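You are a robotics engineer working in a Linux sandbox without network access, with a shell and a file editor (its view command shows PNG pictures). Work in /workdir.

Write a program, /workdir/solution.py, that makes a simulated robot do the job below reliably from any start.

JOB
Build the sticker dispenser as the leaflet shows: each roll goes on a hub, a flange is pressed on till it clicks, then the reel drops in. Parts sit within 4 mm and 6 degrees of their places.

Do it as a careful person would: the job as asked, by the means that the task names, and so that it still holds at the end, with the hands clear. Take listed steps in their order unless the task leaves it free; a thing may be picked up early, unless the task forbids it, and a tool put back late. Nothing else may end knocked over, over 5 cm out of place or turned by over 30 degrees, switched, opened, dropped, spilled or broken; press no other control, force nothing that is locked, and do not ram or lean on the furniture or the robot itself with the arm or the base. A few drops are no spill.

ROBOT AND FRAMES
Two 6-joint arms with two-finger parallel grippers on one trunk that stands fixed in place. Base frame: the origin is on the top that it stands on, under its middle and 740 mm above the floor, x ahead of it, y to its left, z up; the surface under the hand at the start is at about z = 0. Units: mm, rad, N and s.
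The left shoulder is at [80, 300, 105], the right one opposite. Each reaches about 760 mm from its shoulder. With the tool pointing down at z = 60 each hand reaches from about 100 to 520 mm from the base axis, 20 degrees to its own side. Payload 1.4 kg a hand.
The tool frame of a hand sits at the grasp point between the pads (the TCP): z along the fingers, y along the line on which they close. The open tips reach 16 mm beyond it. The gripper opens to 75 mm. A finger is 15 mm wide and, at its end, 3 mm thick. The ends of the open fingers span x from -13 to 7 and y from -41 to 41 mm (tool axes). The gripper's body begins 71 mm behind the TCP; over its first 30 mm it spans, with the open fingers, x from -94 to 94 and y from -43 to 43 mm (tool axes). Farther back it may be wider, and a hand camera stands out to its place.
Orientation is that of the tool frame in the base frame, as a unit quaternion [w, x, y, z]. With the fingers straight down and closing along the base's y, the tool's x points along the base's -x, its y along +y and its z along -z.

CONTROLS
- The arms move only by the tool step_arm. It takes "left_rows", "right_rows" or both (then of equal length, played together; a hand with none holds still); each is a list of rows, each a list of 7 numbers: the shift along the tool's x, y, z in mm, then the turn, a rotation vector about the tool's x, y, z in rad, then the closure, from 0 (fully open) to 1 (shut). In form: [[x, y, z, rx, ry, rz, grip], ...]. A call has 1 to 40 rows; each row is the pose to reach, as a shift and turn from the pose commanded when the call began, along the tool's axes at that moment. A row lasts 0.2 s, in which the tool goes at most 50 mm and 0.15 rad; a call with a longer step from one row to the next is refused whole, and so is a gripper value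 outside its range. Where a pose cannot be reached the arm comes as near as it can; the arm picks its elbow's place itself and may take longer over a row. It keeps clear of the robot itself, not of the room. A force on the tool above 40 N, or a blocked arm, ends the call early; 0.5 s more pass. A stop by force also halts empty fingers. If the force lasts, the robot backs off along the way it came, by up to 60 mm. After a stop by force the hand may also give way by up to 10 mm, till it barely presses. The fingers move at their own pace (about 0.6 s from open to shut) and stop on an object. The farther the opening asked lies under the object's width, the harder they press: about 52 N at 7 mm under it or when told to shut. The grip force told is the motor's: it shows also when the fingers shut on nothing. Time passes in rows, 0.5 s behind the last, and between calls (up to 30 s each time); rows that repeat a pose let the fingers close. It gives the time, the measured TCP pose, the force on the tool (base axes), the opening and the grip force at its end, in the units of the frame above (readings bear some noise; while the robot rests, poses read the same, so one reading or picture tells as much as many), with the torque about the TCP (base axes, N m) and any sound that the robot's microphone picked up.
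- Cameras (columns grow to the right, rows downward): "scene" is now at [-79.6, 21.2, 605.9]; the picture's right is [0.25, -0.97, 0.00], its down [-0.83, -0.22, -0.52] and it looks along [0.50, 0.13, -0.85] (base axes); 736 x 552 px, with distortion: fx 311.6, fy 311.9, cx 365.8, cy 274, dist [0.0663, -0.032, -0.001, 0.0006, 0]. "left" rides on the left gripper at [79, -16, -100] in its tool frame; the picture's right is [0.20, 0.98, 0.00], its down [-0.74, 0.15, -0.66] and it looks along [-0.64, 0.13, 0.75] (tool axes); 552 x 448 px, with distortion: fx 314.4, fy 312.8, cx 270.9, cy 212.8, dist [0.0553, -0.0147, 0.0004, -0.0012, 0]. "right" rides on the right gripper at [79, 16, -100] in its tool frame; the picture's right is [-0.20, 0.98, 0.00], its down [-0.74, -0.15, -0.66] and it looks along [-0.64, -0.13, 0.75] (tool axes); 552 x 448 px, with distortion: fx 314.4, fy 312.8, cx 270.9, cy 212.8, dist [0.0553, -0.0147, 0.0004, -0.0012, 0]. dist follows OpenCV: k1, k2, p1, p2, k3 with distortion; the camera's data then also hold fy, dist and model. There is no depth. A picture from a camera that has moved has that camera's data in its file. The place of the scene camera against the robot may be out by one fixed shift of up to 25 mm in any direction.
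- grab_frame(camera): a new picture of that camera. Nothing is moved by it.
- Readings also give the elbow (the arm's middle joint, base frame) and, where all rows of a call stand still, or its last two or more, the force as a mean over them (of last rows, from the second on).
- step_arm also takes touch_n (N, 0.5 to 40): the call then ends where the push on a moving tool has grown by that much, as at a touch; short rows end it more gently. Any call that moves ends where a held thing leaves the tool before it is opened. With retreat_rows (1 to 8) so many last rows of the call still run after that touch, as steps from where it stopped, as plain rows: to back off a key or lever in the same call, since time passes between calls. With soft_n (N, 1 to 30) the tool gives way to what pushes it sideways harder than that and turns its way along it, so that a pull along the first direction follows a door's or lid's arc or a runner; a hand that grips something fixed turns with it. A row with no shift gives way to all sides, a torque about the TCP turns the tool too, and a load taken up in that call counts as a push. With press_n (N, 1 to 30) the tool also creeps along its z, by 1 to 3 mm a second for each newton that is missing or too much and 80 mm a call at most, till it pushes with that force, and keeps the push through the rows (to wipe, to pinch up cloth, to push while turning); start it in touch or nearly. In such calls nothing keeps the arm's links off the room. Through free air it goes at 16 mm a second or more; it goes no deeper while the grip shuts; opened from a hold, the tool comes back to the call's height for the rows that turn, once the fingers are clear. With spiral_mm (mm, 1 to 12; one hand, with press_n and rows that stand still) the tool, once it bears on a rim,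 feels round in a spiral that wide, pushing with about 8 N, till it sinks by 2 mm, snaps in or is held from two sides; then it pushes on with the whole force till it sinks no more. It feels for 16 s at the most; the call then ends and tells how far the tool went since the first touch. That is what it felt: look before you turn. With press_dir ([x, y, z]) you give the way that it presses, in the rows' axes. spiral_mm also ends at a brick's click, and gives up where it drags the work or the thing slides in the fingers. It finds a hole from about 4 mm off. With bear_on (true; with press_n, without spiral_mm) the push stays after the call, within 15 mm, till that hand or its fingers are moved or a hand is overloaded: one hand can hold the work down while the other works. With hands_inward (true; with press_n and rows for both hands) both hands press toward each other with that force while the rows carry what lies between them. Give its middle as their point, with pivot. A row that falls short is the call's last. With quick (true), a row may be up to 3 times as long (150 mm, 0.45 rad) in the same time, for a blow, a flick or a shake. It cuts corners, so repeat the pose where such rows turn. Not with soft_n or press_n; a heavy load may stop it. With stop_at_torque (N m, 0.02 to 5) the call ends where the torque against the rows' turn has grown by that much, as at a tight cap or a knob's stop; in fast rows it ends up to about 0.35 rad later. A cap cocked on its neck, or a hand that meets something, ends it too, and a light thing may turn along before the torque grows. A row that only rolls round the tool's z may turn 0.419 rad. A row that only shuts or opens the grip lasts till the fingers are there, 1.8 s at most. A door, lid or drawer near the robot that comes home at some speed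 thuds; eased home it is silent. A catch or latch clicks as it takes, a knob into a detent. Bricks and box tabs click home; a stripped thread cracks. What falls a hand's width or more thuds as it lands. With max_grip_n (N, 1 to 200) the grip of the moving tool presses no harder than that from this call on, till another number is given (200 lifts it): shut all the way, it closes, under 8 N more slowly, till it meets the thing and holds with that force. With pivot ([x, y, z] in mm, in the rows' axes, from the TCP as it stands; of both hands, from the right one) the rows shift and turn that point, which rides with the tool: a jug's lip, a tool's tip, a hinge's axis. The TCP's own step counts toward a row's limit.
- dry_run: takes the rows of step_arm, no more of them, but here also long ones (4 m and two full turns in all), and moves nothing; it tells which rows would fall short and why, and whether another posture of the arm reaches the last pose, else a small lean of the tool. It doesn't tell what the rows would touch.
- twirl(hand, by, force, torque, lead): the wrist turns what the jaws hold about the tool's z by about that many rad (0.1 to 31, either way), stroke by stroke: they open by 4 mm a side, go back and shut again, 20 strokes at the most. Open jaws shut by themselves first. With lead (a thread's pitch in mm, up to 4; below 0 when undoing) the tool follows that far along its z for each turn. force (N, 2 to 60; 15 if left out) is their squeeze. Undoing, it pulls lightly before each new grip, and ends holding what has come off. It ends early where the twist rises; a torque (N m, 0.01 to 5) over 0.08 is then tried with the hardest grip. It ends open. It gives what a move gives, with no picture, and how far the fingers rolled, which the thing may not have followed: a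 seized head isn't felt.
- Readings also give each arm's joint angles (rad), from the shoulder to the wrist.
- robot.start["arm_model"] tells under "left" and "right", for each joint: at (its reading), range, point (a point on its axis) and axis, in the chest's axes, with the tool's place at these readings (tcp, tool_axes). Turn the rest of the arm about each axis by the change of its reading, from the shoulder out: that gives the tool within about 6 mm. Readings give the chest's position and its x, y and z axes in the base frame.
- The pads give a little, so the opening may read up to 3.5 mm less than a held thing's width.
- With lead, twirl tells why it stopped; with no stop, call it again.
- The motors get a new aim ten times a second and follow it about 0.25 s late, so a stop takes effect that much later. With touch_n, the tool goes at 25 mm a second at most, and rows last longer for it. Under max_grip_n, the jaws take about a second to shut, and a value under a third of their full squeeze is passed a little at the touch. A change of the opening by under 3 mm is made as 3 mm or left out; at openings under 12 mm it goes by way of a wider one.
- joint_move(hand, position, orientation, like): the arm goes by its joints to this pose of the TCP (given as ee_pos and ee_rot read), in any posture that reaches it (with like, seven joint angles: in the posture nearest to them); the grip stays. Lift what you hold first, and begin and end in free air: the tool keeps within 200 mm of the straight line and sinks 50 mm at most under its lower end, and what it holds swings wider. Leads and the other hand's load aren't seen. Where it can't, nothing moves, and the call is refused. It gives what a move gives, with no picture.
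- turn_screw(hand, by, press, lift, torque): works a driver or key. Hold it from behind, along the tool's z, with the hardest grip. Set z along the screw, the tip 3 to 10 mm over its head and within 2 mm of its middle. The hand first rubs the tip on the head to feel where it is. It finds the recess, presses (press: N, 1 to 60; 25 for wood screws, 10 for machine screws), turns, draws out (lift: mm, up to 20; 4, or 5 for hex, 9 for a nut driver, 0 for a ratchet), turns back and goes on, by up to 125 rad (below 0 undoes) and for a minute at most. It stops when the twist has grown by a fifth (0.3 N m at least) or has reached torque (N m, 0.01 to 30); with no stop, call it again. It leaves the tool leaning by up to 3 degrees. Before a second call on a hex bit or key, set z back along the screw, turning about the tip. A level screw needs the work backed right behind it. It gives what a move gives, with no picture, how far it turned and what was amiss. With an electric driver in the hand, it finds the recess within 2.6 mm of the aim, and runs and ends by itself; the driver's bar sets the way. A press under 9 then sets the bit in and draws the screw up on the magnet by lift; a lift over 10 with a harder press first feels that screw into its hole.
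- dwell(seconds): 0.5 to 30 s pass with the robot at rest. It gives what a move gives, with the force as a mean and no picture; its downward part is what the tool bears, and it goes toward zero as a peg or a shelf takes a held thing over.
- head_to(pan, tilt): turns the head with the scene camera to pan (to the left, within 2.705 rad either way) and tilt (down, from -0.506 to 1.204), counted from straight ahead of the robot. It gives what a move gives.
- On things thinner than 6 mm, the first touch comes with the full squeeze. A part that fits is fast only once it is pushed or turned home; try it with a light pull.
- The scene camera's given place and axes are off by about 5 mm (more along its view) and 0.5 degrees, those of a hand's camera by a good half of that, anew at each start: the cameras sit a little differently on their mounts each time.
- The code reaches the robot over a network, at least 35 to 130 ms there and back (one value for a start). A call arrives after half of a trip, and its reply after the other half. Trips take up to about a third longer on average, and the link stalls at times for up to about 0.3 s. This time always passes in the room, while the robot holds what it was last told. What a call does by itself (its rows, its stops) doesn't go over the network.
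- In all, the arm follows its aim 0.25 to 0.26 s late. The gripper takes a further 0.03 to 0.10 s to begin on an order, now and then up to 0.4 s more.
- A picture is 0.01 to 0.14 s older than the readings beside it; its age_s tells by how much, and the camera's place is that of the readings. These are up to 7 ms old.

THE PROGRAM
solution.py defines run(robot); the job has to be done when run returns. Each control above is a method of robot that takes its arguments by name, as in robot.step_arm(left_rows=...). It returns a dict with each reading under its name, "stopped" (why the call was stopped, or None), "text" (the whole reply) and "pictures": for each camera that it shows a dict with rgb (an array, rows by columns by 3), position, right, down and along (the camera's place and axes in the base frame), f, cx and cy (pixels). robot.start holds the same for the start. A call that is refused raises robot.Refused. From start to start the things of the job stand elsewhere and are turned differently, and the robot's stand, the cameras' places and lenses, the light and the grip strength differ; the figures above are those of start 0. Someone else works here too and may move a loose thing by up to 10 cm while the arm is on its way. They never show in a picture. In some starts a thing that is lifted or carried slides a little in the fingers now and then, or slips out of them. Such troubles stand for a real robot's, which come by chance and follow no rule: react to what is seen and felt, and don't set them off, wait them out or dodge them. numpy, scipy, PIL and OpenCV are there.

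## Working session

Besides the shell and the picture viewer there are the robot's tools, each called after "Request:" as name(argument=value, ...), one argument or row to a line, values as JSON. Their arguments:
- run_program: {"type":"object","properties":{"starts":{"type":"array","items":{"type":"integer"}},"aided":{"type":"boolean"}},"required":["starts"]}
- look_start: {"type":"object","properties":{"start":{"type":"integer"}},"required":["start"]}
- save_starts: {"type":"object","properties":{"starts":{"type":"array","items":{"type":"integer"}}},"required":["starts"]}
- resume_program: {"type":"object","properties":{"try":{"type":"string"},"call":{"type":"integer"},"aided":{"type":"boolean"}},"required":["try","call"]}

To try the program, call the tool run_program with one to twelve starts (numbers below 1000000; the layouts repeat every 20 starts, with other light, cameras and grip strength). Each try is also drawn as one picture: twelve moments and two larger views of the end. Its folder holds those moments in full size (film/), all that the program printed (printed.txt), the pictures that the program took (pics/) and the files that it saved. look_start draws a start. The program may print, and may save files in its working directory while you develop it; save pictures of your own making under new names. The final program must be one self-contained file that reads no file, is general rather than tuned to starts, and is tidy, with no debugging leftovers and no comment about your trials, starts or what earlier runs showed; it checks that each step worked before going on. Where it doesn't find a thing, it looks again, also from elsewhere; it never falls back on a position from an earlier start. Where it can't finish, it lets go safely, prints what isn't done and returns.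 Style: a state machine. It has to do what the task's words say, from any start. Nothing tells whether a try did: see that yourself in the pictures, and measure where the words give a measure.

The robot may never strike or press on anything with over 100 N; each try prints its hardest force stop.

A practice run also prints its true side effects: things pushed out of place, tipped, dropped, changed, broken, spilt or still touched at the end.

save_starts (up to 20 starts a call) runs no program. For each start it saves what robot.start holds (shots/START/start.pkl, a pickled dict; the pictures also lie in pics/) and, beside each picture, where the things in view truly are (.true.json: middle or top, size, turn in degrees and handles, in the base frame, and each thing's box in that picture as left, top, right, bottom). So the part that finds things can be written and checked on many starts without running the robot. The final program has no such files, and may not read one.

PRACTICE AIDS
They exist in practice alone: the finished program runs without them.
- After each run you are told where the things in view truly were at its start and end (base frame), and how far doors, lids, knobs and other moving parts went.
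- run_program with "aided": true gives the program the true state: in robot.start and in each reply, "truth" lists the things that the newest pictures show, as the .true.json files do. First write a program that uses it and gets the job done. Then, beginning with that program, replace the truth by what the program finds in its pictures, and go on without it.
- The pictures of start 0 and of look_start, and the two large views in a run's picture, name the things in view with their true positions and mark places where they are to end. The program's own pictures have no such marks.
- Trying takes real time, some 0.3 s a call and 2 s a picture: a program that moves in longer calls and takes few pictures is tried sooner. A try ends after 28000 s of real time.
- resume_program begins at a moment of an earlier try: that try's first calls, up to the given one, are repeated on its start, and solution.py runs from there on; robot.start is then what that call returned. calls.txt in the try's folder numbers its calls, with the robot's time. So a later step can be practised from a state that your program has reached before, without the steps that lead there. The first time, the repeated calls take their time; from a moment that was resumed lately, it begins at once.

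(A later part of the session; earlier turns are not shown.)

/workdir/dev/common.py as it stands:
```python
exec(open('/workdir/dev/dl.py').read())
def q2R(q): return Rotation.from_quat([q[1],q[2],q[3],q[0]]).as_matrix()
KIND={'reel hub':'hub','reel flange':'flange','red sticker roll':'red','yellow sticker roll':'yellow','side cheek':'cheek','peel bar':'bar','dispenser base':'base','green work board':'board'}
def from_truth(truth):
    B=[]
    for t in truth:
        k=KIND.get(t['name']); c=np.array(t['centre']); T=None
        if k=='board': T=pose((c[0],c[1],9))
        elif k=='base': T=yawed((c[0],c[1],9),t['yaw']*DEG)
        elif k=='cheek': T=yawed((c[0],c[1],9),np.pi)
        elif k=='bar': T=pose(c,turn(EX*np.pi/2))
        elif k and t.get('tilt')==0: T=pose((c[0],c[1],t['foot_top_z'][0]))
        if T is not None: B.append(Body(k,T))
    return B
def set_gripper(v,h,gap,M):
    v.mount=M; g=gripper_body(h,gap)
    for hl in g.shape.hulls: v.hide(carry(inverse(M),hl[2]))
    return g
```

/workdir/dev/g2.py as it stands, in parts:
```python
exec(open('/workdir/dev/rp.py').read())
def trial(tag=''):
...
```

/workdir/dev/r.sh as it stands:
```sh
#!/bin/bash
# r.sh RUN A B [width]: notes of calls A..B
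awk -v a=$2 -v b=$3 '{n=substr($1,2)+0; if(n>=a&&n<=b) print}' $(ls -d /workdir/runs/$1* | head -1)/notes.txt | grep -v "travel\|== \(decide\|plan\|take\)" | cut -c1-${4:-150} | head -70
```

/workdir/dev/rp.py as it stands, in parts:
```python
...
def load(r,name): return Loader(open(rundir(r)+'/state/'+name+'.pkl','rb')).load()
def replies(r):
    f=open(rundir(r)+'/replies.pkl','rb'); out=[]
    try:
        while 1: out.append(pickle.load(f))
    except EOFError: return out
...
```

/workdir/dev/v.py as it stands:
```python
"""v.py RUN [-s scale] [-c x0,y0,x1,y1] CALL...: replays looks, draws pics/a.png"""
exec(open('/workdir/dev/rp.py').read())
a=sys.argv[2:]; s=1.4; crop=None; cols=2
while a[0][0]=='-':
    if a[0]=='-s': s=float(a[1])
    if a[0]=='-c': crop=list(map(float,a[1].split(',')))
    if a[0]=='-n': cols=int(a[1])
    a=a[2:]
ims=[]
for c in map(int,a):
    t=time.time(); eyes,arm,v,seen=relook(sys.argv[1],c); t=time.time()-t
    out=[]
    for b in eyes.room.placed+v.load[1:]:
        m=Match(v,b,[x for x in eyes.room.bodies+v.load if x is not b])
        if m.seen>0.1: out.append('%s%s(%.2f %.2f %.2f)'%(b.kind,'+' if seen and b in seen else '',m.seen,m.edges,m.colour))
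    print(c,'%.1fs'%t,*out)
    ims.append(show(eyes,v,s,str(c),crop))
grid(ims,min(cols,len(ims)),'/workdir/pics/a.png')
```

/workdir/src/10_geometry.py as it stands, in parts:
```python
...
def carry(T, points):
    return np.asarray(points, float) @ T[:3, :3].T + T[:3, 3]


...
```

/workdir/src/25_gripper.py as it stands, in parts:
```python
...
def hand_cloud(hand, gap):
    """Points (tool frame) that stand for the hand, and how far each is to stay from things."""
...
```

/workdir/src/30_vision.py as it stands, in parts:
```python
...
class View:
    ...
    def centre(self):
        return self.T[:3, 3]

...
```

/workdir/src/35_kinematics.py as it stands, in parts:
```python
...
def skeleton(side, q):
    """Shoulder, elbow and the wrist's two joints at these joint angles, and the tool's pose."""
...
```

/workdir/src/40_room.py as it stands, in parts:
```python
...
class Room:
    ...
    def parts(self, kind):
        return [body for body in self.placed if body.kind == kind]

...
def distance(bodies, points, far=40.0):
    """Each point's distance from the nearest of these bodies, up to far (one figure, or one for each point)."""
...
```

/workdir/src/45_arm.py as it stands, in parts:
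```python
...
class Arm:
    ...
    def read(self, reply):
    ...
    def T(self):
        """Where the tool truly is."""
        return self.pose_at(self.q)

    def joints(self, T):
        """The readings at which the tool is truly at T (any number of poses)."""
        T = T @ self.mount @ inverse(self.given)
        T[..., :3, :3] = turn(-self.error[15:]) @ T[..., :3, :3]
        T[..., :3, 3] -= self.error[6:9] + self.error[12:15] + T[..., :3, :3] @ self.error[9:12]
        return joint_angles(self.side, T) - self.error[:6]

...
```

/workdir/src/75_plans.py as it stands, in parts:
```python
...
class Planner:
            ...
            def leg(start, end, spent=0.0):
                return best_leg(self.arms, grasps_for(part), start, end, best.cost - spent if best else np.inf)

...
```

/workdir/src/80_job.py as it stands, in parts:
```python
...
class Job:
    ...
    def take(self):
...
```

View /workdir/runs/026_start36/film.png

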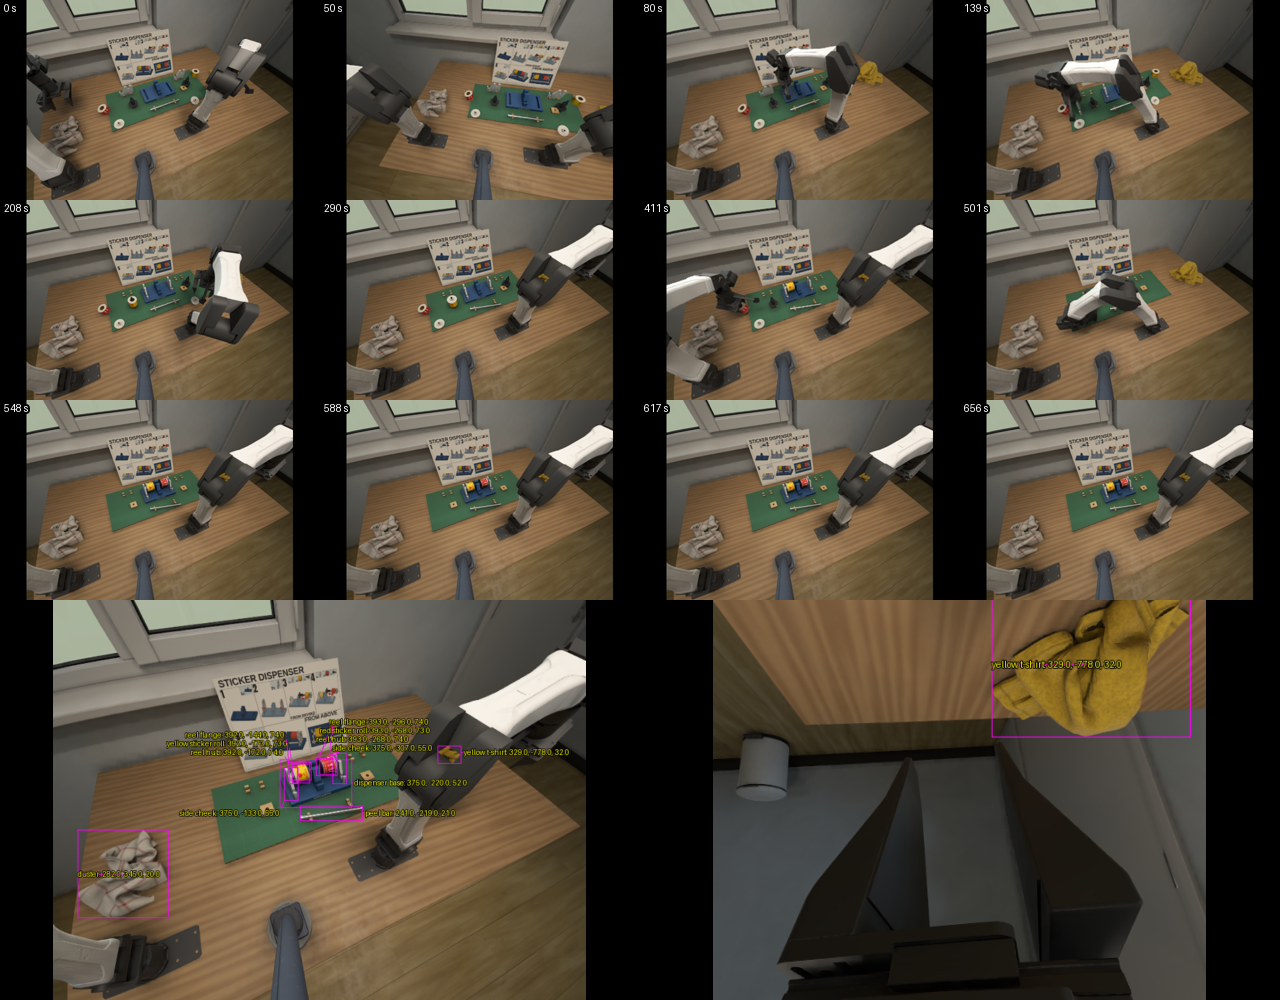

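```bash
cd /workdir && cat dev/rp.py | head -70; cat dev/debug.py | head -120; ls runs/026_start36 runs/026_start36/state | head -30
```

```text
"""offline replay helpers"""
exec(open('/workdir/dev/common.py').read())
RESUME=None
_src=open('/workdir/dev/debug.py').read()
exec(_src[:_src.index('def checkpoint')])
def note(*a): print(*[round(float(x),2) if isinstance(x,(float,np.floating)) else x for x in a])
def checkpoint(j): pass
def rundir(r): return r if '/' in str(r) else sorted(glob.glob('/workdir/runs/%s*'%r))[0]
def picfiles(r): return sorted(f for f in glob.glob(rundir(r)+'/pics/*.png') if not os.path.basename(f).startswith('000'))
class Off:
    Refused=RuntimeError
    def __init__(s): s.pic=None
    def grab_frame(s,camera): return {'pictures':{camera:s.pic}}
DBG['robot']=Off()
def load(r,name): return Loader(open(rundir(r)+'/state/'+name+'.pkl','rb')).load()
def replies(r):
    f=open(rundir(r)+'/replies.pkl','rb'); out=[]
    try:
        while 1: out.append(pickle.load(f))
    except EOFError: return out
VIEWS=[]
_init=View.__init__
def _spy(self,p): _init(self,p); VIEWS[:]=[self]
View.__init__=_spy
def relook(r,call,run=True):
    name=('look%04d' if os.path.exists(rundir(r)+'/state/look%04d.pkl'%call) else 'over%04d')%call
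    eyes,arm,k=load(r,name); DBG['robot'].pic=loadpic(picfiles(r)[k-1])
    if not run: return eyes,arm
    seen=eyes.look(arm) if arm else eyes.overview()
    return eyes,arm,VIEWS[0],seen
def show(eyes,view,s=1.5,txt=None,crop=None):
    b=[x for x in eyes.room.bodies if x.kind!='leaflet']+view.load
    im=draw(view,Outline(view,b),s=s,extra=None)
    if crop: h,w=im.shape[:2]; im=im[int(crop[1]*h):int(crop[3]*h),int(crop[0]*w):int(crop[2]*w)].copy()
    if txt: cv2.putText(im,txt,(5,18),0,0.55,(0,255,255),2)
    return im

# ================================================================ development only
import pickle, time, sys, types, os, traceback
np.set_printoptions(precision=1, suppress=True, linewidth=200)
DBG = {'log': None, 'calls': 0, 'pics': 0, 't': 0.0, 'truth': {}, 'looks': 0, 'robot': None, 't0': time.time(), 'real': 0.0}


DEFAULTS = {'heard': set()}


def note(*a):
    if DBG['log'] is None:
        DBG['log'] = open('notes.txt', 'w')
    print('[%d %.0fs]' % (DBG['calls'], DBG['t']), *[round(float(x), 2) if isinstance(x, (float, np.floating)) else
          tuple(round(float(y), 1) if isinstance(y, float) else y for y in x) if isinstance(x, tuple) else x for x in a], file=DBG['log'], flush=True)


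class Spy:
    def __init__(self, robot):
        self.robot, self.start, self.Refused = robot, robot.start, robot.Refused
        self.replies = open('replies.pkl', 'wb')

    def __getattr__(self, name):
        def call(**kw):
            t = time.time()
            DBG['calls'] += 1
            try:
                r = getattr(self.robot, name)(**kw)
            except self.Refused as e:
                note('REFUSED', name, e)
                raise
            DBG['real'] += time.time() - t
            DBG['t'] = r.get('t', DBG['t'])
            if r.get('truth'):
                DBG['truth'] = r['truth']
            if DBG['calls'] > 700 + DBG.get('c0', 0):
                raise SystemError('too many calls')
            DBG['pics'] += name == 'grab_frame'
            pickle.dump((name, kw, {k: v for k, v in r.items() if k != 'pictures'}), self.replies)
            odd = [l for l in r.get('text', '').splitlines() if not l.startswith(('t:', 'left_', 'right_', 'chest', 'head pan', 'left joints', 'right joints', 'stops so far'))]
            if name != 'grab_frame' and (r.get('stopped') or odd):
                note('REPLY', name, r.get('stopped'), ' / '.join(odd)[:200])
            return r
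        return call


class Saver(pickle.Pickler):
    def persistent_id(self, o):
        if isinstance(o, Spy):
            return ('robot',)
        if isinstance(o, type) and globals().get(o.__name__) is o and o.__name__ not in ('Rotation', 'ConvexHull'):
            return ('class', o.__name__)
        if isinstance(o, Shape):
            for k, s in SHAPES.items():
                if s is o:
                    return ('shape', k)
        return None


class Loader(pickle.Unpickler):
    def persistent_load(self, p):
        return DBG['robot'] if p[0] == 'robot' else globals()[p[1]] if p[0] == 'class' else SHAPES[p[1]]


NAMES = {'cheek': 'side cheek', 'hub': 'reel hub', 'yellow': 'yellow sticker roll', 'red': 'red sticker roll', 'flange': 'reel flange', 'bar': 'peel bar'}


def truth(room, part):
    """The part's true centre less the model's, both against the base, in the base's axes."""
    try:
        base = room.parts('base')[0]
        tb = next(t for t in DBG['truth'] if t['name'] == 'dispenser base')
        mine = carry(inverse(base.T), part.centre) - base.shape.middle
        R = turn(EZ * tb['yaw'] * DEG)
        all_ = [(np.array(t['centre']) - tb['centre']) @ R for t in DBG['truth'] if t['name'] == NAMES[part.kind]]
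        best = min(all_, key=lambda p: np.linalg.norm(p - mine))
        return 'true %s err %s' % (best + base.shape.middle, best - mine)
    except Exception:
        return ''


def checkpoint(job):
    note('==', job.state, *[b.kind + '?' for b in job.room.missing], '(%.0f/%.0f)' % (DBG['real'], time.time() - DBG['t0']))
    os.makedirs('state', exist_ok=True)
    Saver(open('state/job_%s%04d.pkl' % (job.state, DBG['calls']), 'wb')).dump(job)


def _wrap():
    look, overview = Eyes.look, Eyes.overview

    def logged_look(self, arm):
        os.makedirs('state', exist_ok=True)
        Saver(open('state/look%04d.pkl' % (DBG['calls'] + 1), 'wb')).dump((self, arm, DBG['pics'] + 1))
        before, was = arm.T, {b: (b.T, b.inspected) for b in self.room.placed + [arm.load] * bool(arm.load)}
        seen = look(self, arm)
        d = twist_to(before, arm.T, before[:3, 3])
        moved = ['%s%s%s' % (b.kind, '' if was[b][1] else '*', twist_to(was[b][0], b.T, b.centre)[:3].round(1)) for b in seen
                 if b in was and np.linalg.norm(twist_to(was[b][0], b.T, b.centre)[:3]) > 0.7]
        note('  look', DBG['pics'], arm.name[0], d[:3], d[3:] / DEG, ''.join(b.kind[0] if b.kind != 'bar' else 'B' for b in seen), *moved,
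             *['NEW ' + b.kind for b in self.room.placed if b not in was], *['LOST ' + b.kind for b in was if b in self.room.missing])
        return seen

    def logged_overview(self, picture=None):
        os.makedirs('state', exist_ok=True)
        Saver(open('state/over%04d.pkl' % (DBG['calls'] + 1), 'wb')).dump((self, None, DBG['pics'] + 1))
        was = {b: b.T for b in self.room.placed}
        overview(self, picture)
        note('  overview', DBG['pics'], *['NEW %s%s' % (b.kind, b.centre.round()) for b in self.room.placed if b not in was],
             *['MOVED %s%s' % (b.kind, b.centre.round()) for b in self.room.placed if b in was and b.T is not was[b]],
             *['LOST ' + b.kind for b in was if b in self.room.missing])
    Eyes.look, Eyes.overview = logged_look, logged_overview


def run(robot):
    _wrap()
    DBG['robot'] = Spy(robot)
    try:
        if RESUME:
            job = Loader(open(RESUME, 'rb')).load()
            DBG['calls'] = DBG['c0'] = int(RESUME[-8:-4])
runs/026_start36:
calls.txt
film
film.png
notes.txt
pics
printed.txt
replies.pkl
solution.py
state

runs/026_start36/state:
job_bring0033.pkl
job_bring0062.pkl
job_bring0081.pkl
job_bring0105.pkl
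job_bring0130.pkl
job_bring0175.pkl
job_bring0212.pkl
job_bring0237.pkl
job_bring0258.pkl
job_bring0289.pkl
job_decide0023.pkl
job_decide0051.pkl
job_decide0072.pkl
job_decide0095.pkl
job_decide0116.pkl
job_decide0119.pkl
job_decide0148.pkl
job_decide0162.pkl
```

```bash
cd /workdir && cat > dev/t1.py <<'EOF'
"""t1.py RUN [name]: when things truly moved"""
import sys
exec(open('/workdir/dev/rp.py').read())
R=replies(sys.argv[1]); want=sys.argv[2] if len(sys.argv)>2 else 'peel bar'
last=[]
for i,(n,kw,r) in enumerate(R):
    for t in r.get('truth') or []:
        if t['name']==want:
            c=np.r_[t['centre'],t['yaw']/3]
            if not last or min(np.abs(c-l).max() for l in last[-2:])>0.6:
                print(i+1,n,round(r.get('t',0)),np.round(t['centre'],1),round(t['yaw'],1)); last.append(c)
EOF
python3 dev/t1.py 026_start36; echo; python3 dev/t1.py 026_start33; dev/r.sh 026_start36 149 160 200
```

```text
1 step_arm 8 [ 254. -220.   23.] -90.0
155 step_arm 269 [ 241. -218.   29.] -101.0
156 step_arm 272 [ 241. -218.   31.] -101.0
157 step_arm 273 [ 241. -218.   32.] -101.0
158 dwell 277 [ 241. -218.   33.] -102.0
159 step_arm 278 [ 241. -217.   33.] -102.0
160 step_arm 280 [ 242. -219.   21.] -101.0
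168 step_arm 305 [ 241. -219.   21.] -101.0
269 step_arm 461 [ 241. -219.   20.] -101.0

1 step_arm 10 [ 254. -270.   23.] -90.0
166 step_arm 293 [ 254. -271.   23.] -90.0
167 step_arm 294 [ 255. -272.   23.] -91.0
168 step_arm 295 [ 255. -273.   23.] -91.0
[149 251s]   overview 55
[149 251s] PLAN the yellow reel | hub [331.5 -33.8  55. ] left lean 54 cost 8.01 to [ 389.9 -215.5   73.7] base
[152 265s]   look 56 l [ 3.   3.2 -0.5] [-0.1 -0.1  0.1] brhf
[152 265s] take miss 36.0 [-2.9 -5.5  3.1] [-0.3  0.4  0. ]
[154 267s]   look 57 l [-0.6 -0.2 -0.2] [ 0.1 -0.1 -0. ] brhf
[154 267s] take miss 22 [-1.7  0.  -1.1] [-0.1  0.   0.2]
[157 273s] TROUBLE the left hand does not get to its place
[157 273s] == recover (277/385)
```

```bash
cd /workdir && cat src/25_gripper.py src/35_kinematics.py; cat > /tmp/a.py <<'EOF'
exec(open('/workdir/dev/rp.py').read())
j=load('026_start36','job_take0149')
p=j.current; T=p.leg.take.T
print(T.round(2), p.leg.take.opening, p.leg.take.cost)
for b in j.room.placed: print(b.kind,b.centre.round(1),b.inspected)
print([b.kind for b in j.room.missing])
bar=j.room.parts('bar')
pts,rad=hand_cloud('left',p.leg.take.opening)
P=carry(T,pts); d=distance(bar,P,100)-rad; k=d.argmin(); print(d[k],pts[k],P[k],rad[k])
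print(skeleton(1,p.arm.joints(T))[0].round())
EOF
python3 /tmp/a.py; python3 dev/v.py 026_start36 -s 1.2 152 154
```

```text
# ---------------------------------------------------------------- the gripper

SIDE = {'left': 1.0, 'right': -1.0}
OPEN = 75.0
TIP = 15.5


@lru_cache(maxsize=64)
def gripper_shape(hand, gap):
    """Fingers and rail in the tool frame. The finger on the camera's side has a long bracket."""
    shape, near = Shape(), -SIDE[hand]
    for s in (1, -1):
        def at(*points):
            return [(x, s * (y + gap / 2), z) for x, y, z in points]
        tip, nail, knuckle, root = at((5.3, 0, TIP), (5.3, 2.75, TIP), (5.5, 7.55, -11.8), (5.7, 20.7, -43.5))
        pad, heel, corner, back = at((5.4, 0, 1.7), (5.7, 2.8, -45), (-5.7, 0, TIP), (-18.15, 0, 1.7))
        rear = at((-46.5, 1.95, -29.6))[0]
        shape.lines += [(tip, nail), (nail, knuckle), (knuckle, root), (tip, pad), (pad, heel),
                        (tip, corner), (corner, back), (back, rear)]
        shape.hull([tip, nail, knuckle, pad, corner, back] + at((-5.7, 2.75, TIP), (-30, 7.5, -11.8)), BLACK)
        shape.hull([knuckle, root, pad, heel, back] + at((-30, 7.5, -11.8), (-56, 2.6, -40), (-56, 20, -43.5)), BLACK)
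        shape.hull(at(*product((5.7, -56), (3, 21), (-43.5, -61.9))), BLACK)
        if s == near:
            shape.lines.append(at((5.7, 4, -61.9), (5.7, 19, -61.9)))
            shape.hull(at(*product((-40, -88), (-36, 22), (-63.5, -71))), BLACK)
        else:
            shape.lines.append(at((5.7, -28, -63.5), (5.7, -3, -63.5)))
            shape.hull(at(*product((5.7, -40), (-36, 22), (-63.5, -71))), BLACK)
    if gap > 60:
        shape.lines.append(((-1.9, near * 4, -70), (-1.9, near * 34, -70)))
    return shape.box((-88, -1.9), (-45, 45), (-92, -70.1), BLACK, False).done(1.0)


def gripper_body(hand, gap):
    body = Body('gripper', np.eye(4), shape=gripper_shape(hand, round(gap * 2) / 2))
    body.held = True
    return body


@lru_cache(maxsize=64)
def hand_cloud(hand, gap):
    """Points (tool frame) that stand for the hand, and how far each is to stay from things."""
    points = []
    for s, z in product((1, -1), (TIP, 12, 8, 3, -3, -10, -18, -26, -35, -44, -53, -62)):
        back = max(-56, -5.7 - 0.9 * (TIP - z))
        outer = np.interp(z, (-62, -43.5, -11.8, TIP), (21, 21, 7.5, 2.75))
        for x in np.linspace(5.5, back, 3 + int((5.5 - back) / 12)):
            for y in (np.interp(z, (-45, 1.7), (2.8, 0)), outer):
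                points.append((x, s * (gap / 2 + y), z, np.interp(z, (-60, -10), (3, 0))))
    for x, y in product(np.linspace(-86, 2, 8), np.linspace(-42, 42, 7)):
        points.append((x, y, -69, 8))
    for x, y in product((-86, 2), np.linspace(-42, 42, 7)):
        points.append((x, y, -86, 9))
    side = -SIDE[hand]
    points += [(-44, 0, -115, 38), (-44, 0, -145, 38), (-44, 0, -180, 46),
               (85, 16 * side, -108, 29), (55, 10 * side, -125, 22), (20, 5 * side, -125, 22)]
    points = np.array(points, float)
    return points[:, :3], points[:, 3]
# ---------------------------------------------------------------- the arms' geometry

LOW = np.array([-2.583, -1.536, 0.035, -1.536, 0.035, -2.059])
HIGH = np.array([3.019, 2.059, 3.054, 1.536, 3.107, 2.059])
UPPER, FORE, BEND, WRIST, HAND, CRANK = 264.0, 252.24, 0.2402, 73.9, 166.4, 44.0
HAND_BALLS = np.array([(-24, 3, -47, 66), (-51, -4, -86, 67), (86, -22, -116, 9)], float)
MAST = np.array([(0, 0, 0), (-200, 0, 600)], float)
DOWN, SHOULDER = np.diag([-1.0, 1.0, -1.0]), np.eye(6)[1]


def foot_of(side):
    return np.array([60, 300 * side, 105.0])


def skeleton(side, q):
    """Shoulder, elbow and the wrist's two joints at these joint angles, and the tool's pose."""
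    heading = turn(-EZ * side * q[0])
    pitches = np.array([q[1], q[1] + q[2] - BEND, q[1] + q[2] + q[3]])
    links = np.c_[np.sin(pitches), np.zeros(3), np.cos(pitches)] * [[UPPER], [FORE], [WRIST]]
    points = foot_of(side) + np.cumsum(np.vstack([20 * EX, links]), 0) @ heading.T
    R = heading @ turn(EY * pitches[2]) @ turn(-EX * side * (q[4] - np.pi / 2)) @ turn(-EZ * side * q[5])
    return points, pose(points[3] + R @ [CRANK, 0, HAND], R)


def joint_angles(side, T):
    """The joint angles for tool poses (any number of them); NaN where the arm is too short."""
    R = T[..., :3, :3]
    x, y, z = np.moveaxis(T[..., :3, 3] - R @ [CRANK, 0, HAND] - foot_of(side), -1, 0)
    heading = np.arctan2(y, x)
    c, s = np.cos(heading)[..., None], np.sin(heading)[..., None]
    out, across = c * R[..., 0, :] + s * R[..., 1, :], c * R[..., 1, :] - s * R[..., 0, :]
    pitch = (np.arctan2(out[..., 2], R[..., 2, 2]) + 1) % (2 * np.pi) - 1
    u, v = np.hypot(x, y) - 20 - WRIST * np.sin(pitch), z - WRIST * np.cos(pitch)
    cosine = (u * u + v * v - UPPER ** 2 - FORE ** 2) / (2 * UPPER * FORE)
    elbow = np.arccos(np.where(abs(cosine) <= 1, cosine, np.nan))
    lean = np.arctan2(u, v) - np.arctan2(FORE * np.sin(elbow), UPPER + FORE * np.cos(elbow))
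    return np.stack([-side * heading, lean, elbow + BEND, pitch - lean - elbow - BEND,
                     np.pi / 2 + side * np.arcsin(np.clip(across[..., 2], -1, 1)),
                     -side * np.arctan2(across[..., 0], across[..., 1])], -1)


def slack(q):
    """How far joint angles are from their ends, and the elbow from being straight; below 0 out of reach."""
    room = np.minimum(np.minimum(q - LOW, HIGH - q).min(-1), q[..., 2] - BEND - 0.25)
    return np.nan_to_num(room, nan=-1.0)


def from_segment(points, a, b):
    along = np.clip(((points - a) * (b - a)).sum(-1) / ((b - a) ** 2).sum(-1), 0, 1)
    return np.linalg.norm(points - a - along[..., None] * (b - a), axis=-1)


def elbow_room(q):
    """How far the hand is from its own arm and from the mast, by the wide measure that the robot goes by."""
    flat = np.nan_to_num(q).reshape(-1, 6)
    pitches = np.cumsum(flat[:, 1:4], 1) - [0, BEND, 0]
    links = np.stack([np.sin(pitches), 0 * pitches, np.cos(pitches)], 2) * [[UPPER], [FORE], [WRIST]]
    R = Rotation.from_euler('YXZ', np.c_[pitches[:, 2], np.pi / 2 - flat[:, 4], -flat[:, 5]]).as_matrix()
    balls = np.moveaxis(R @ (HAND_BALLS[:, :3] + [CRANK, 0, HAND]).T, 2, 0) + links.sum(1) + 20 * EX
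    c, s = np.cos(flat[:, 0]), np.sin(flat[:, 0])
    mast = [np.stack([c * x - s * y, s * x + c * y, z + 0 * c], 1) for x, y, z in MAST - foot_of(1)]
    room = np.min([from_segment(balls, 20 * EX, 20 * EX + links[:, 0]) - 52,
                   from_segment(balls, 0 * EZ, -105 * EZ) - 68, from_segment(balls, *mast) - 64], axis=0)
    return (room - HAND_BALLS[:, 3:]).min(0).reshape(q.shape[:-1])


def tilted(p, heading, tilt):
    """A tool pose with the fingers down, then tipped forward by tilt, then turned to a heading."""
    return pose(p, turn(EZ * heading) @ turn(-EY * tilt) @ DOWN)


def arm_balls(side, q):
    """Centres and radii of a chain of balls that covers an arm."""
    points, T = skeleton(side, q)
    chain = np.vstack([foot_of(side) * [1, 1, 0.2], points, carry(T, [(-44, 0, -90), (-10, 0, -20)])])
    return chain, np.array([52, 50, 58, 44, 44, 68, 58])
[[  0.6   0.3   0.8 326.1]
 [  0.1  -1.    0.2 -35.3]
 [  0.8  -0.   -0.6  51.6]
 [  0.    0.    0.    1. ]] 74 2.544014735594187
base [ 371.8 -218.5   51.4] True
red [361.4 140.   25.6] True
hub [331.5 -33.8  55. ] True
hub [ 355.2 -438.7   53. ] True
flange [241.5  77.1  14.8] True
bar [ 255.4 -219.1   17. ] False
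[]
15.619756315641194 [-86.  42. -69.] [ 234.2 -103.2   22.2] 8.0
[[ 67. 281. 105.]
 [118. 137. 320.]
 [191. -65. 187.]
 [192. -68. 113.]]
152 0.6s base+(0.32 0.82 0.91) red+(0.24 0.78 0.87) hub+(1.00 0.68 0.95) flange+(0.41 0.65 0.98) bar(0.12 0.20 0.43)
154 0.4s base+(0.30 0.81 0.90) red+(0.14 0.81 0.81) hub+(1.00 0.65 0.97) flange+(0.23 0.45 0.95)
```

View /workdir/pics/a.png

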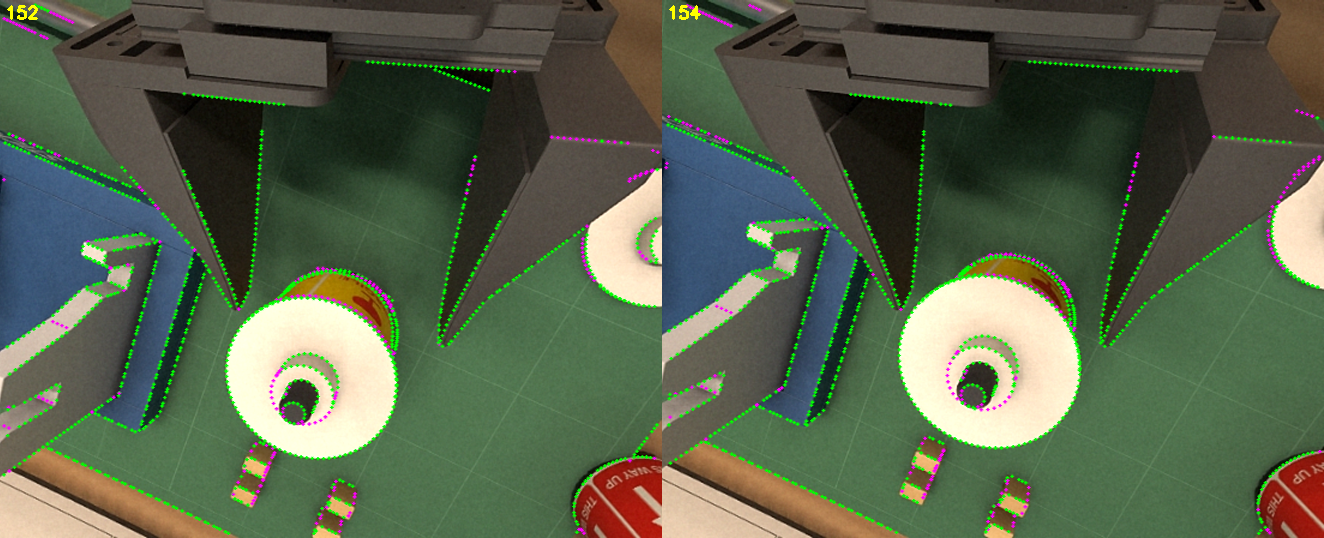

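```bash
cd /workdir && cat src/20_parts.py src/40_room.py src/60_eyes.py
```

```text
# ---------------------------------------------------------------- the parts

BOARD_TOP, BOARD_HALF = 9.0, np.array([140.0, 340.0])
BLOCKS, BLOCK_TOP = [(-20, -185), (-20, 185)], 12.0
STANDS = [(85, -200), (85, 200)]
BAR_REST = (-100.5, 0, 14)
PROFILE = [(-45, 0), (-45, 46), (-39.5, 46), (-36.6, 41), (-36.6, 27.5), (-23.4, 27.5), (-23.4, 41), (-13.2, 55),
           (-4, 79), (8.5, 79), (12.4, 71), (12.4, 53.6), (23.6, 53.6), (23.6, 71), (27.5, 79), (39, 79),
           (45, 73), (45, 0)]
SLOT, SLOT_FLOOR, PLATE = 87.0, 6.0, 20.0
ROLL_SEAT, FLANGE_SEAT, HUB_LENGTH = 22.0, 66.0, 88.0


def board_shape():
    shape = Shape().box((-140, 140), (-340, 340), (-BOARD_TOP, -0.5), GREEN)
    for (x, y), (u, v) in zip(BLOCKS, STANDS):
        shape.box((x - 20, x + 20), (y - 20, y + 20), (0, BLOCK_TOP), WOOD).ring(5.5, BLOCK_TOP, x, y)
        for a, b in product((-1, 1), (-25, 25)):
            shape.box((u + a * 5.8, u + a * 14.6), (v + b - 6, v + b + 6), (0, 13.2), WOOD)
    for a, y in product((-1, 1), (-70, 70)):
        shape.box((-100.1 + a * 7.2, -100.1 + a * 15.8), (y - 4.9, y + 4.9), (0, 13.8), WOOD)
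    return shape.done()


def base_shape():
    """Along x from slot to slot, with the reels' notches towards +y."""
    shape = Shape().plate([(y, z + SLOT_FLOOR if z else PLATE) for y, z in PROFILE], 11.9, BLUE)
    shape.lines += Shape().box((-110, 110), (-60, 60), (2, PLATE), BLUE).lines
    for s in (-1, 1):
        rim = [(s * (SLOT + a * 6.55), b * 45.5, PLATE) for a, b in ((-1, -1), (1, -1), (1, 1), (-1, 1))]
        shape.lines += zip(rim, rim[1:] + rim[:1])
        shape.box((s * (SLOT + 6.5), s * 110), (-60, 60), (0, PLATE), BLUE, False)
        shape.box((-110, 110), (s * 45.5, s * 60), (0, PLATE), BLUE, False)
    shape.box((6.5 - SLOT, SLOT - 6.5), (-60, 60), (0, PLATE), BLUE, False)
    return shape.box((-110, 110), (-60, 60), (0, SLOT_FLOOR), BLUE, False).done()


def hub_shape():
    shape = Shape().drum(4.8, 0, 10, BLACK).drum(9.9, 10, 19, BLACK).drum(28.9, 19, ROLL_SEAT, BLACK)
    shape.drum(11.85, ROLL_SEAT, 63, BLACK).drum(9.5, 63, FLANGE_SEAT, BLACK, rims=False).ring(9.5, FLANGE_SEAT)
    shape.drum(4.85, FLANGE_SEAT, HUB_LENGTH - 1.6, BLACK, rims=False)
    return shape.drum(3.3, HUB_LENGTH - 3, HUB_LENGTH, BLACK, rims=False).ring(3.3, HUB_LENGTH).done()


def leaflet_shape():
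    """A sheet that leans back from its foot, which runs along y."""
    corners = [(x + t, y, z) for x, z in ((0, 4), (150, 261)) for y in (-210, 210) for t in (0, 3)]
    shape = Shape().hull(corners, WHITE)
    rim = [corners[k] for k in (0, 2, 6, 4)]
    shape.lines += zip(rim, rim[1:] + rim[:1])
    return shape.done(4.0)


def roll_shape(colour):
    return Shape().drum(27.2, 0, 42, colour, WHITE).ring(12.7, 0).ring(12.7, 42).done()


SHAPES = {
    'board': board_shape(), 'base': base_shape(), 'cheek': Shape().plate(PROFILE, 4.85, WHITE).done(),
    'hub': hub_shape(), 'yellow': roll_shape(YELLOW), 'red': roll_shape(RED),
    'flange': Shape().drum(29.1, 0, 3, WHITE).drum(10, 3, 12, WHITE).ring(5.15, 0).ring(5.15, 12).done(),
    'bar': Shape().drum(5.5, -95, 95, STEEL, rims=False).drum(8, -100, -95, STEEL).drum(8, 95, 100, STEEL).done(),
    'leaflet': leaflet_shape(),
}
# ---------------------------------------------------------------- the room

CELL = 9.0
TABLE = np.stack(np.meshgrid(np.arange(-20, 620, CELL), np.arange(-850, 851, CELL), [0], indexing='ij'), 3)[:, :, 0]
INVENTORY = ('base', 'cheek', 'cheek', 'bar', 'yellow', 'red', 'hub', 'hub', 'flange', 'flange')
COLOURS = {'base': BLUE, 'cheek': WHITE, 'bar': STEEL, 'yellow': YELLOW, 'red': RED, 'hub': BLACK, 'flange': WHITE}
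# The tilts (degrees) in which a part comes to rest, and in how many headings each is tried.
ATTITUDES = {'base': [(0, 36)], 'cheek': [(0, 24), (90, 24), (-90, 24)], 'bar': [(90, 48)],
             'yellow': [(0, 1), (90, 16)], 'red': [(0, 1), (90, 16)], 'flange': [(0, 1), (15, 4), (180, 1), (155, 6)],
             'hub': [(0, 1), (38, 12), (75, 16), (105, 16)]}

# How far parts shift in their holders, along their own axes.
PLAY = {'cheek': (0.7, 1.2, 0.2), 'hub': (0.5, 0.5, 0.6), 'bar': (0.4, 0.4, 4)}


class Room:
    """What is known of the work place. Loose parts are either placed, missing or in a hand."""

    def __init__(self):
        self.board, self.leaflet = None, None
        self.strange, self.clutter = np.zeros(TABLE.shape[:2], np.uint8), np.zeros(TABLE.shape[:2])
        self.placed, self.missing = [], [Body(kind, np.eye(4)) for kind in INVENTORY]
        posts = [Shape().drum(50, 0, 160, BLACK).box((-38, 38), (-103, 103), (0, 8), BLACK).done()] * 2
        self.posts = [Body('arm', pose(foot_of(side) * [1, 1, 0]), shape=post) for side, post in zip((1, -1), posts)]
        self.posts.append(Body('mast', pose(), shape=Shape().drum(48, 0, 50, ANY).drum(25, 50, 600, ANY).done()))

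    @property
    def bodies(self):
        return [body for body in [self.board, *self.placed, self.leaflet] if body]

    def parts(self, kind):
        return [body for body in self.placed if body.kind == kind]

    def is_sure_of(self, body):
        """Whether a hand's camera has seen a thing where the model has it."""
        return body is self.board or body.inspected and body in self.placed

    def floor(self, points, part=None):
        """The height of the table, the board or the base's plate under points, for a part to lie on."""
        def over(body, half):
            return (abs(carry(inverse(body.T), points)[..., :2]) < half).all(-1)
        plates = [] if part is None or part.kind == 'base' else self.parts('base')
        return BOARD_TOP * over(self.board, BOARD_HALF) + sum(PLATE * over(base, (110, 60)) for base in plates)

    def lose(self, body):
        self.placed.remove(body)
        self.missing.append(body)

    def attach(self, part, holder):
        self.placed.remove(part)
        holder.riders.append(part)

    def detach(self, part, holder):
        holder.riders.remove(part)
        self.placed.append(part)
        part.inspected, part.cov = False, spread(1.5, 1.5)

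    def shed(self, hub):
        """Counts the outermost part on a hub as missing."""
        part = hub.riders.pop()
        part.held = part.inspected = False
        self.missing.append(part)

    def centre_up(self, hub):
        """Sets a hub in its block, and the parts on a hub, back to the middle of their small play."""
        for block in block_seats(self.board):
            if hub.snug and block.holds(hub, 2.5, 2):
                hub.move(block.nearest(hub, hub.T))
                hub.cov = spread((0.4, 0.4, 0.1), 0.2)
        loose = 0 if hub.snug else 1
        for rider, z, axial in zip(hub.riders, (ROLL_SEAT + loose, FLANGE_SEAT), (0.1 + 0.7 * loose, 0.2)):
            rider.T, rider.cov = hub.T @ pose(z * EZ), spread((0.3, 0.3, axial), 0.2, hub.T[:3, :3])

    def put(self, body, match):
        if body in self.missing:
            self.missing.remove(body)
            self.placed.append(body)
            body.inspected = False
        body.move(match.T)
        body.cov, body.level, body.snug = match.cov, match.body.level, match.body.snug

    def find_board(self, view):
        """Finds the board as the green rectangle of its size, and sets the scene camera by it."""
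        x, y = np.meshgrid(np.arange(-100, 800, 5.0), np.arange(-900, 900, 5.0), indexing='ij')
        pixels = view.project(np.stack([x, y, x * 0 + BOARD_TOP], 2))
        green = np.float32((view.sample(view.colour_maps[GREEN], pixels) - 0.4) * view.shows(pixels))
        u, v = np.meshgrid(*[np.arange(-390, 391, 5.0)] * 2, indexing='ij')
        best = []
        for yaw in np.arange(-40, 41, 2) * DEG:
            local = np.stack([u, v], 2) @ turn(EZ * yaw)[:2, :2]
            score = cv2.filter2D(green, -1, np.float32((abs(local) < BOARD_HALF).all(2)), borderType=cv2.BORDER_CONSTANT)
            best.append((score.max(), x.flat[score.argmax()], y.flat[score.argmax()], yaw))
        _, x, y, yaw = max(best)
        board = Body('board', yawed((x, y, BOARD_TOP), yaw), spread((8, 8, 0.01), (0.01, 0.01, 1.5)))
        view.cov = spread((4, 4, 7), 0.5)
        board.move(candidates(view, board, [board], count=1)[0])
        outline, _ = refine(view, [board], {board: board.T, view: view.T}, reach=(8, 5, 3))
        if len(outline) > 60 and outline.support().mean() > 0.35:
            self.board, board.cov = board, None
            self.find_leaflet(view)

    def find_leaflet(self, view):
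        """Looks for the leaflet behind the board."""
        sheet = Body('leaflet', self.board.T @ pose((170, 0, -BOARD_TOP)), spread((12, 70, 1), (0.2, 1, 3)))
        match = fit(view, sheet, [self.board], reach=(8, 5, 3))
        if match.good:
            self.leaflet = match.body
            self.leaflet.cov = None

    def usual_places(self, body):
        """The holders on the board that are meant for a part, and its seats on other parts.

        The bar may also lie in its notches with either collar up on a cheek.
        """
        places = {'cheek': [yawed((*xy, 0), yaw) for xy in STANDS for yaw in (0, np.pi)],
                  'bar': [pose(BAR_REST, turn(EX * np.pi / 2))],
                  'hub': [seat.relative for seat in block_seats(self.board)]}.get(body.kind, [])
        seats = [seat.T for seat in seats_for(self, body)]
        if body.kind == 'bar':
            seats += [T @ pose((-5.5, 0, 7 * s), turn(EY * s * 3.6 * DEG)) for T in seats for s in (-1, 1)]
        return [self.board.T @ T for T in places] + seats

    def resting(self, body, R, middle):
        """A twin of a body, turned so, that lies on the floor with its middle over a point."""
        twin = body.twin(pose(middle - R @ body.shape.middle, R))
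        twin.move(shifted(twin.T, EZ * (self.floor(middle, body) - twin.lowest())))
        twin.snug = False
        return twin

    def search(self, view, body, near=None, reach=150):
        """Looks for a part, all over the table or near a point. Returns the best good match, or None."""
        others = [other for other in self.bodies if other is not body] + view.load
        matches = []
        for seed in self.seeds(view, body, others, near, reach):
            matches.append(self.recognise(view, body, others, seed))
        matches = [match for match in matches if match.distinct and self.is_free(match.body, body)]
        return max(matches, key=lambda match: match.score, default=None)

    def is_free(self, twin, body):
        """Whether a part could be there: not inside another, under the floor or floating over it."""
        others = [other for other in members(self.bodies) if other not in body.group]
        threaded = [seat.holder for seat in seats_for(self, body) if seat.holder.kind == 'hub' and seat.holds(twin, 25, 8)]
        inner = carry(twin.T, (twin.shape.points + twin.shape.middle) / 2)
        deep = np.mean(distance([other for other in others if other not in threaded], inner) < -2)
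        return deep < 0.15 and -9 < twin.lowest() < 9 + 85 * (distance(others, carry(twin.T, twin.shape.points)).min() < 8)

    def unexplained(self, view, pixels, others):
        """For each colour the evidence at these pixels that known things do not account for."""
        flat = pixels.reshape(-1, 2)
        due = view.cast(view.rays(flat), members(others))[1]
        new = np.where(due == ANY, 1, 1 - view.colour_fit(flat, due)).reshape(pixels.shape[:-1])
        return np.array([view.sample(layer, pixels) * new for layer in view.colour_maps])

    def seeds(self, view, body, others, near, reach):
        """Places where much of a part's colour is seen."""
        points = TABLE + (self.floor(TABLE, body) + min(body.shape.middle[2] * 0.7, 25) + 2)[..., None] * EZ
        pixels = view.project(points)
        allowed = view.shows(pixels) & (carry(inverse(view.T), points)[..., 2] > 60)
        if near is not None:
            allowed &= np.linalg.norm((TABLE - near)[..., :2], axis=2) < reach
        if self.leaflet:
            local = carry(inverse(self.leaflet.T), points)
            allowed &= (local[..., 0] < 0) | (abs(local[..., 1]) > 215)
        kinds = [member.kind for member in body.group]
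        colour = COLOURS[next((kind for kind in kinds if kind in ('base', 'yellow', 'red')), body.kind)]
        evidence = np.zeros(allowed.shape, np.float32)
        if allowed.any():
            evidence[allowed] = self.unexplained(view, pixels[allowed][:, None], others)[colour, :, 0]
        size = 5 if body.kind in ('base', 'bar') else 1.8
        evidence = cv2.GaussianBlur(evidence, (0, 0), size) - 0.7 * cv2.GaussianBlur(evidence, (0, 0), 3 * size)
        seeds = []
        while len(seeds) < 5 and evidence.max() > (0.03 if body.kind == 'bar' else 0.1):
            seeds.append(points.reshape(-1, 3)[evidence.argmax()])
            evidence[np.linalg.norm(points - seeds[-1], axis=2) < 22 * size] = 0
        return seeds

    def recognise(self, view, body, others, seed):
        """The best match for a part near a point, from its silhouettes in all the ways it can lie."""
        scale = view.focal[0] / np.linalg.norm(seed - view.centre)
        step = 1.25 * body.shape.radius * scale / 18
        more = 4 + int(35 * scale / step)
        line = np.arange(-18 - more, 19 + more) * step
        pixels = view.project(seed) + np.stack(np.meshgrid(line, line), 2)
        evidence = np.float32((self.unexplained(view, pixels, others) - 0.35) * view.shows(pixels))
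        rays = view.rays(pixels[more:-more, more:-more].reshape(-1, 2))
        ranked = []
        for rank, (tilt, count) in enumerate(ATTITUDES[body.kind]):
            tried = []
            for heading in np.arange(count) * 2 * np.pi / count:
                twin = self.resting(body, turn(EZ * heading) @ turn(EY * tilt * DEG), seed)
                twin.move(shifted(twin.T, view.on_level(view.project(seed), twin.centre[2]) - twin.centre))
                colours = view.cast(rays, twin.group)[1].reshape(37, 37)
                score = sum((cv2.matchTemplate(evidence[c], np.float32(colours == c), cv2.TM_CCORR)
                             for c in np.unique(colours) if c != ANY), np.zeros((2 * more + 1,) * 2))
                row, column = np.unravel_index(score.argmax(), score.shape)
                middle = view.on_level(pixels[row + 18, column + 18], twin.centre[2])
                tried.append((score.max(), rank, self.resting(body, twin.T[:3, :3], middle)))
            ranked += sorted(tried, key=lambda entry: -entry[0])[:4 if body.kind in ('base', 'cheek') else 2]
        best, matches = max(entry[0] for entry in ranked), []
        for score, rank, twin in ranked:
            if score >= best - 0.4 * abs(best):
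                twin.level = body.kind == 'base'
                twin.cov = twin.leeway(6, 6) if twin.level else spread((6, 6, 3), 10)
                matches.append(self.levelled(view, fit(view, twin, others, [twin.T], reach=(7, 4, 3)), others))
                matches[-1].score -= (rank > 0) * 0.25 / scale * (body.kind != 'cheek')
        return max(matches, key=lambda match: match.score)

    def levelled(self, view, match, others):
        """The match of a part that stands flat on the floor, if that is about as good as the given one."""
        body = match.body
        if body.kind == 'bar' or angle(body.axis, EZ) > 14 * DEG or body.lowest() > self.floor(body.centre, body) + 8:
            return match
        twin = self.resting(body, swing(body.axis, EZ) @ body.T[:3, :3], body.centre)
        twin.level, twin.cov = True, spread((3, 3, 0.3), (0.2, 0.2, 3))
        level = fit(view, twin, others, [twin.T], reach=(4, 3))
        return level if level.score > match.score - 0.08 * abs(match.score) else match

    def in_holder(self, view, body, near=None):
        """The match of a part in one of its holders, anywhere or near a point, or None."""
        others = [other for other in self.bodies if other is not body] + view.load
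        matches = []
        for twin in [body.twin(T) for T in self.usual_places(body)]:
            if (near is None or np.linalg.norm(twin.centre - near) < 40) and view.inside(view.project(twin.centre), -60) \
                    and self.is_free(twin, body):
                twin.level = twin.snug = True
                twin.cov = spread(PLAY.get(body.kind, (0.8, 0.8, 0.3)), 0.3, twin.T[:3, :3])
                matches.append(fit(view, twin, others, reach=(3,)))
        return max([match for match in matches if match.good and match.seen > 0.5 and match.colour > 0.65],
                   key=lambda match: match.score, default=None)

    def note_clutter(self, view):
        """Marks where other things lie on the table, with a height that grows with their size."""
        pixels = view.project(TABLE)
        evidence = self.unexplained(view, pixels, self.bodies)
        strange = (evidence[[YELLOW, RED, BLUE, STEEL]].sum(0) > 0.5) & (self.floor(TABLE) == 0)
        shown = view.shows(pixels)
        self.strange[shown] = strange[shown]
        blobs = cv2.morphologyEx(self.strange, cv2.MORPH_OPEN, np.ones((4, 4), np.uint8))
        depth = cv2.distanceTransform(blobs, cv2.DIST_L2, 3) * CELL
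        self.clutter = cv2.dilate(np.minimum(30 * blobs + 1.5 * depth, 115), np.ones((3, 3), np.uint8))

    def over_clutter(self, points):
        """How high points are above those other things."""
        cell = np.clip(((points[:, :2] - TABLE[0, 0, :2]) / CELL).round().astype(int), 0, np.array(TABLE.shape[:2]) - 1)
        height = self.clutter[cell[:, 0], cell[:, 1]]
        return np.where(height > 0, points[:, 2] - height, np.inf)

    def take_stock(self, view):
        """Looks for every part that is missing."""
        failed = set()
        for body in sorted(self.missing, key=lambda body: INVENTORY.index(body.kind)):
            if body.kind not in failed:
                match = self.in_holder(view, body) or self.search(view, body)
                if match:
                    self.put(body, match)
                else:
                    failed.add(body.kind)


def distance(bodies, points, far=40.0):
    """Each point's distance from the nearest of these bodies, up to far (one figure, or one for each point)."""
    least = np.array(np.broadcast_to(far, len(points)), float)
    for body in bodies:
        local = carry(inverse(body.T), points)
        near = np.flatnonzero(np.maximum(body.shape.lo - local, local - body.shape.hi).max(1) < least)
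        if len(near):
            least[near] = np.minimum(least[near], body.shape.distance(local[near]))
    return least


def hide_robot(view, arms):
    """Takes arms (side, joint angles) and the scene camera's mast out of account in a view."""
    ball = np.array([p for p in product((-1, 0, 1), repeat=3) if any(p)], float)
    ball, into = unit(ball) * 1.08, inverse(view.T)
    for side, q in arms:
        chain, radii = arm_balls(side, q)
        for k in range(len(chain) - 1):
            view.hide(carry(into, np.vstack([chain[k] + ball * radii[k], chain[k + 1] + ball * radii[k + 1]])), 1)
        view.hide(carry(into, foot_of(side) * [1, 1, 0] + list(product((-42, 42), (-108, 108), (0, 8)))), 1)
    view.hide(carry(into, np.vstack([ball * 55 + (0, 0, 10), ball * 26 + (-90, 0, 420)])), 1)
# ---------------------------------------------------------------- keeping track of things

def lock(view, bodies, others):
    """Sets a camera's pose by bodies whose places are known."""
    home, best = view.T, (0.0, view.T)
    for T in candidates(view, view, bodies, others):
        view.T = T
        outline, _ = refine(view, bodies, {view: home}, others, reach=(6, 3), noise=2.5)
        best = max(best, ((outline.support() - 0.25).sum(), view.T), key=lambda entry: entry[0])
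    view.T = best[1]
    return best[0] > 0


def widened(body, mm, degrees):
    twin = body.twin()
    twin.cov, twin.snug = body.cov + body.leeway(mm, degrees), False
    return twin


class Eyes:
    """Keeps the model of the room and the arms' errors in step with the pictures."""

    def __init__(self, robot, room, arms):
        self.robot, self.room, self.arms = robot, room, arms
        self.scene_shift, self.scene_turn = np.zeros(3), np.eye(4)

    def overview(self, picture=None):
        """Takes in a picture of the scene camera."""
        room, view = self.room, View(picture or self.robot.grab_frame(camera='scene')['pictures']['scene'])
        given, view.T = view.T, shifted(view.T @ self.scene_turn, self.scene_shift)
        hide_robot(view, [(arm.side, arm.q) for arm in self.arms])
        if room.board:
            view.cov = spread(2, 0.25)
            lock(view, [room.board] + [body for body in room.placed if body.inspected], room.bodies)
        else:
            room.find_board(view)
        if room.board:
            self.scene_shift = view.centre - given[:3, 3]
            self.scene_turn = pose(R=given[:3, :3].T @ view.T[:3, :3])
            if not room.leaflet:
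                room.find_leaflet(view)
            for body in list(room.placed):
                self.glance(view, body)
            room.take_stock(view)
            room.note_clutter(view)

    def glance(self, view, body):
        """Checks from afar that a part is still where it was."""
        others = [other for other in self.room.bodies if other is not body]
        if Match(view, body, others).seen > 0.5:
            match = fit(view, widened(body, 2, 2), others, [body.T], reach=(4, 3))
            if not match.good:
                self.relocate(view, body, match)
            elif np.linalg.norm(match.body.centre - body.centre) > 8:
                self.room.put(body, match)
                body.inspected = False

    def relocate(self, view, body, poor):
        """Looks around for a part that a picture does not bear out."""
        match = self.room.search(view, body, body.centre)
        if match and match.score > poor.score:
            self.room.put(body, match)
            body.inspected = False
        elif poor.colour < 0.35 and poor.seen > 0.55 or poor.edges < 0.12 and poor.colour < 0.6 and poor.seen > 0.5:
            self.room.lose(body)

    def look(self, arm):
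        """Takes in a picture of a hand's camera. Returns the parts that it bears out."""
        room, view = self.room, arm.picture()
        hide_robot(view, [(other.side, other.q) for other in self.arms if other is not arm])
        expected = view.T
        lock(view, [room.board] + [body for body in room.placed if body.inspected or body.kind == 'base'],
             room.bodies + view.load)
        seen = [arm.load] if arm.load and self.check_load(view, arm.load) else []
        seen += [body for body in list(room.placed) if self.check(view, body)]
        room.take_stock(view)
        for body in members(seen):
            body.cov = body.cov + body.leeway(0.15, 0.15)
            if body.kind == 'hub':
                room.centre_up(body)
        free = {view: expected, **{body: body.T for body in members(seen)}}
        _, covs = refine(view, [room.board] + seen, free, room.bodies + view.load, reach=(3, 2))
        arm.learn(expected, view, covs.pop(view))
        for body, cov in covs.items():
            body.cov = cov
        return seen

    def check(self, view, body):
        """Brings a part's pose up to date. Says whether it can be used to set the camera."""
        room = self.room
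        others = [other for other in room.bodies if other is not body] + view.load
        if not (view.relative(body)[2, 3] > 0 and view.inside(view.project(body.centre), -250)):
            return False
        now = Match(view, body, others)
        near = np.linalg.norm(body.centre - view.centre) < 400
        if now.seen < 0.3 or not near:
            return body.inspected and near and now.seen > 0.08 and now.edges > 0.3
        if body.inspected and now.good and (body.snug or now.edges > 0.55):
            return True
        match = self.refit(view, body, others, thorough=now.seen > 0.5 and body.kind != 'base')
        if body.inspected and now.good and match.score < now.score + 0.15 * abs(now.score):
            return True
        if not match.good:
            self.relocate(view, body, match)
            return False
        if match.seen < 0.55 and (body.snug or not body.inspected):
            return False
        room.put(body, match)
        body.cov, body.inspected = match.cov + body.leeway(0.7, 0.3), True
        return True

    def refit(self, view, body, others, thorough):
        """The best match for a part about where it was; if thorough, also lying otherwise or in a holder."""
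        snug = thorough and self.room.in_holder(view, body, body.centre)
        if snug and body.kind == 'bar':
            return snug
        matches = [fit(view, widened(body, 3, 3), others)]
        if thorough and not body.inspected:
            matches.append(self.room.recognise(view, body, others, body.centre))
        free = max(matches, key=lambda match: match.score)
        return snug if snug and snug.score > free.score - 0.25 * abs(free.score) else free

    def check_load(self, view, load):
        """Follows a part that may have slid in the fingers; of the bar too little is seen for that."""
        if load.kind == 'bar':
            return False
        others = self.room.bodies + view.load[:1]
        now = Match(view, load, others)
        if now.good and now.edges > 0.55:
            load.cov = load.cov + load.leeway(0.3, 0.5)
            return True
        match = fit(view, widened(load, 5, 8), others)
        if match.score > now.score + 0.1 * abs(now.score):
            load.move(match.T)
            load.cov, now = match.cov + load.leeway(0.3, 0.5), match
        return now.good
```

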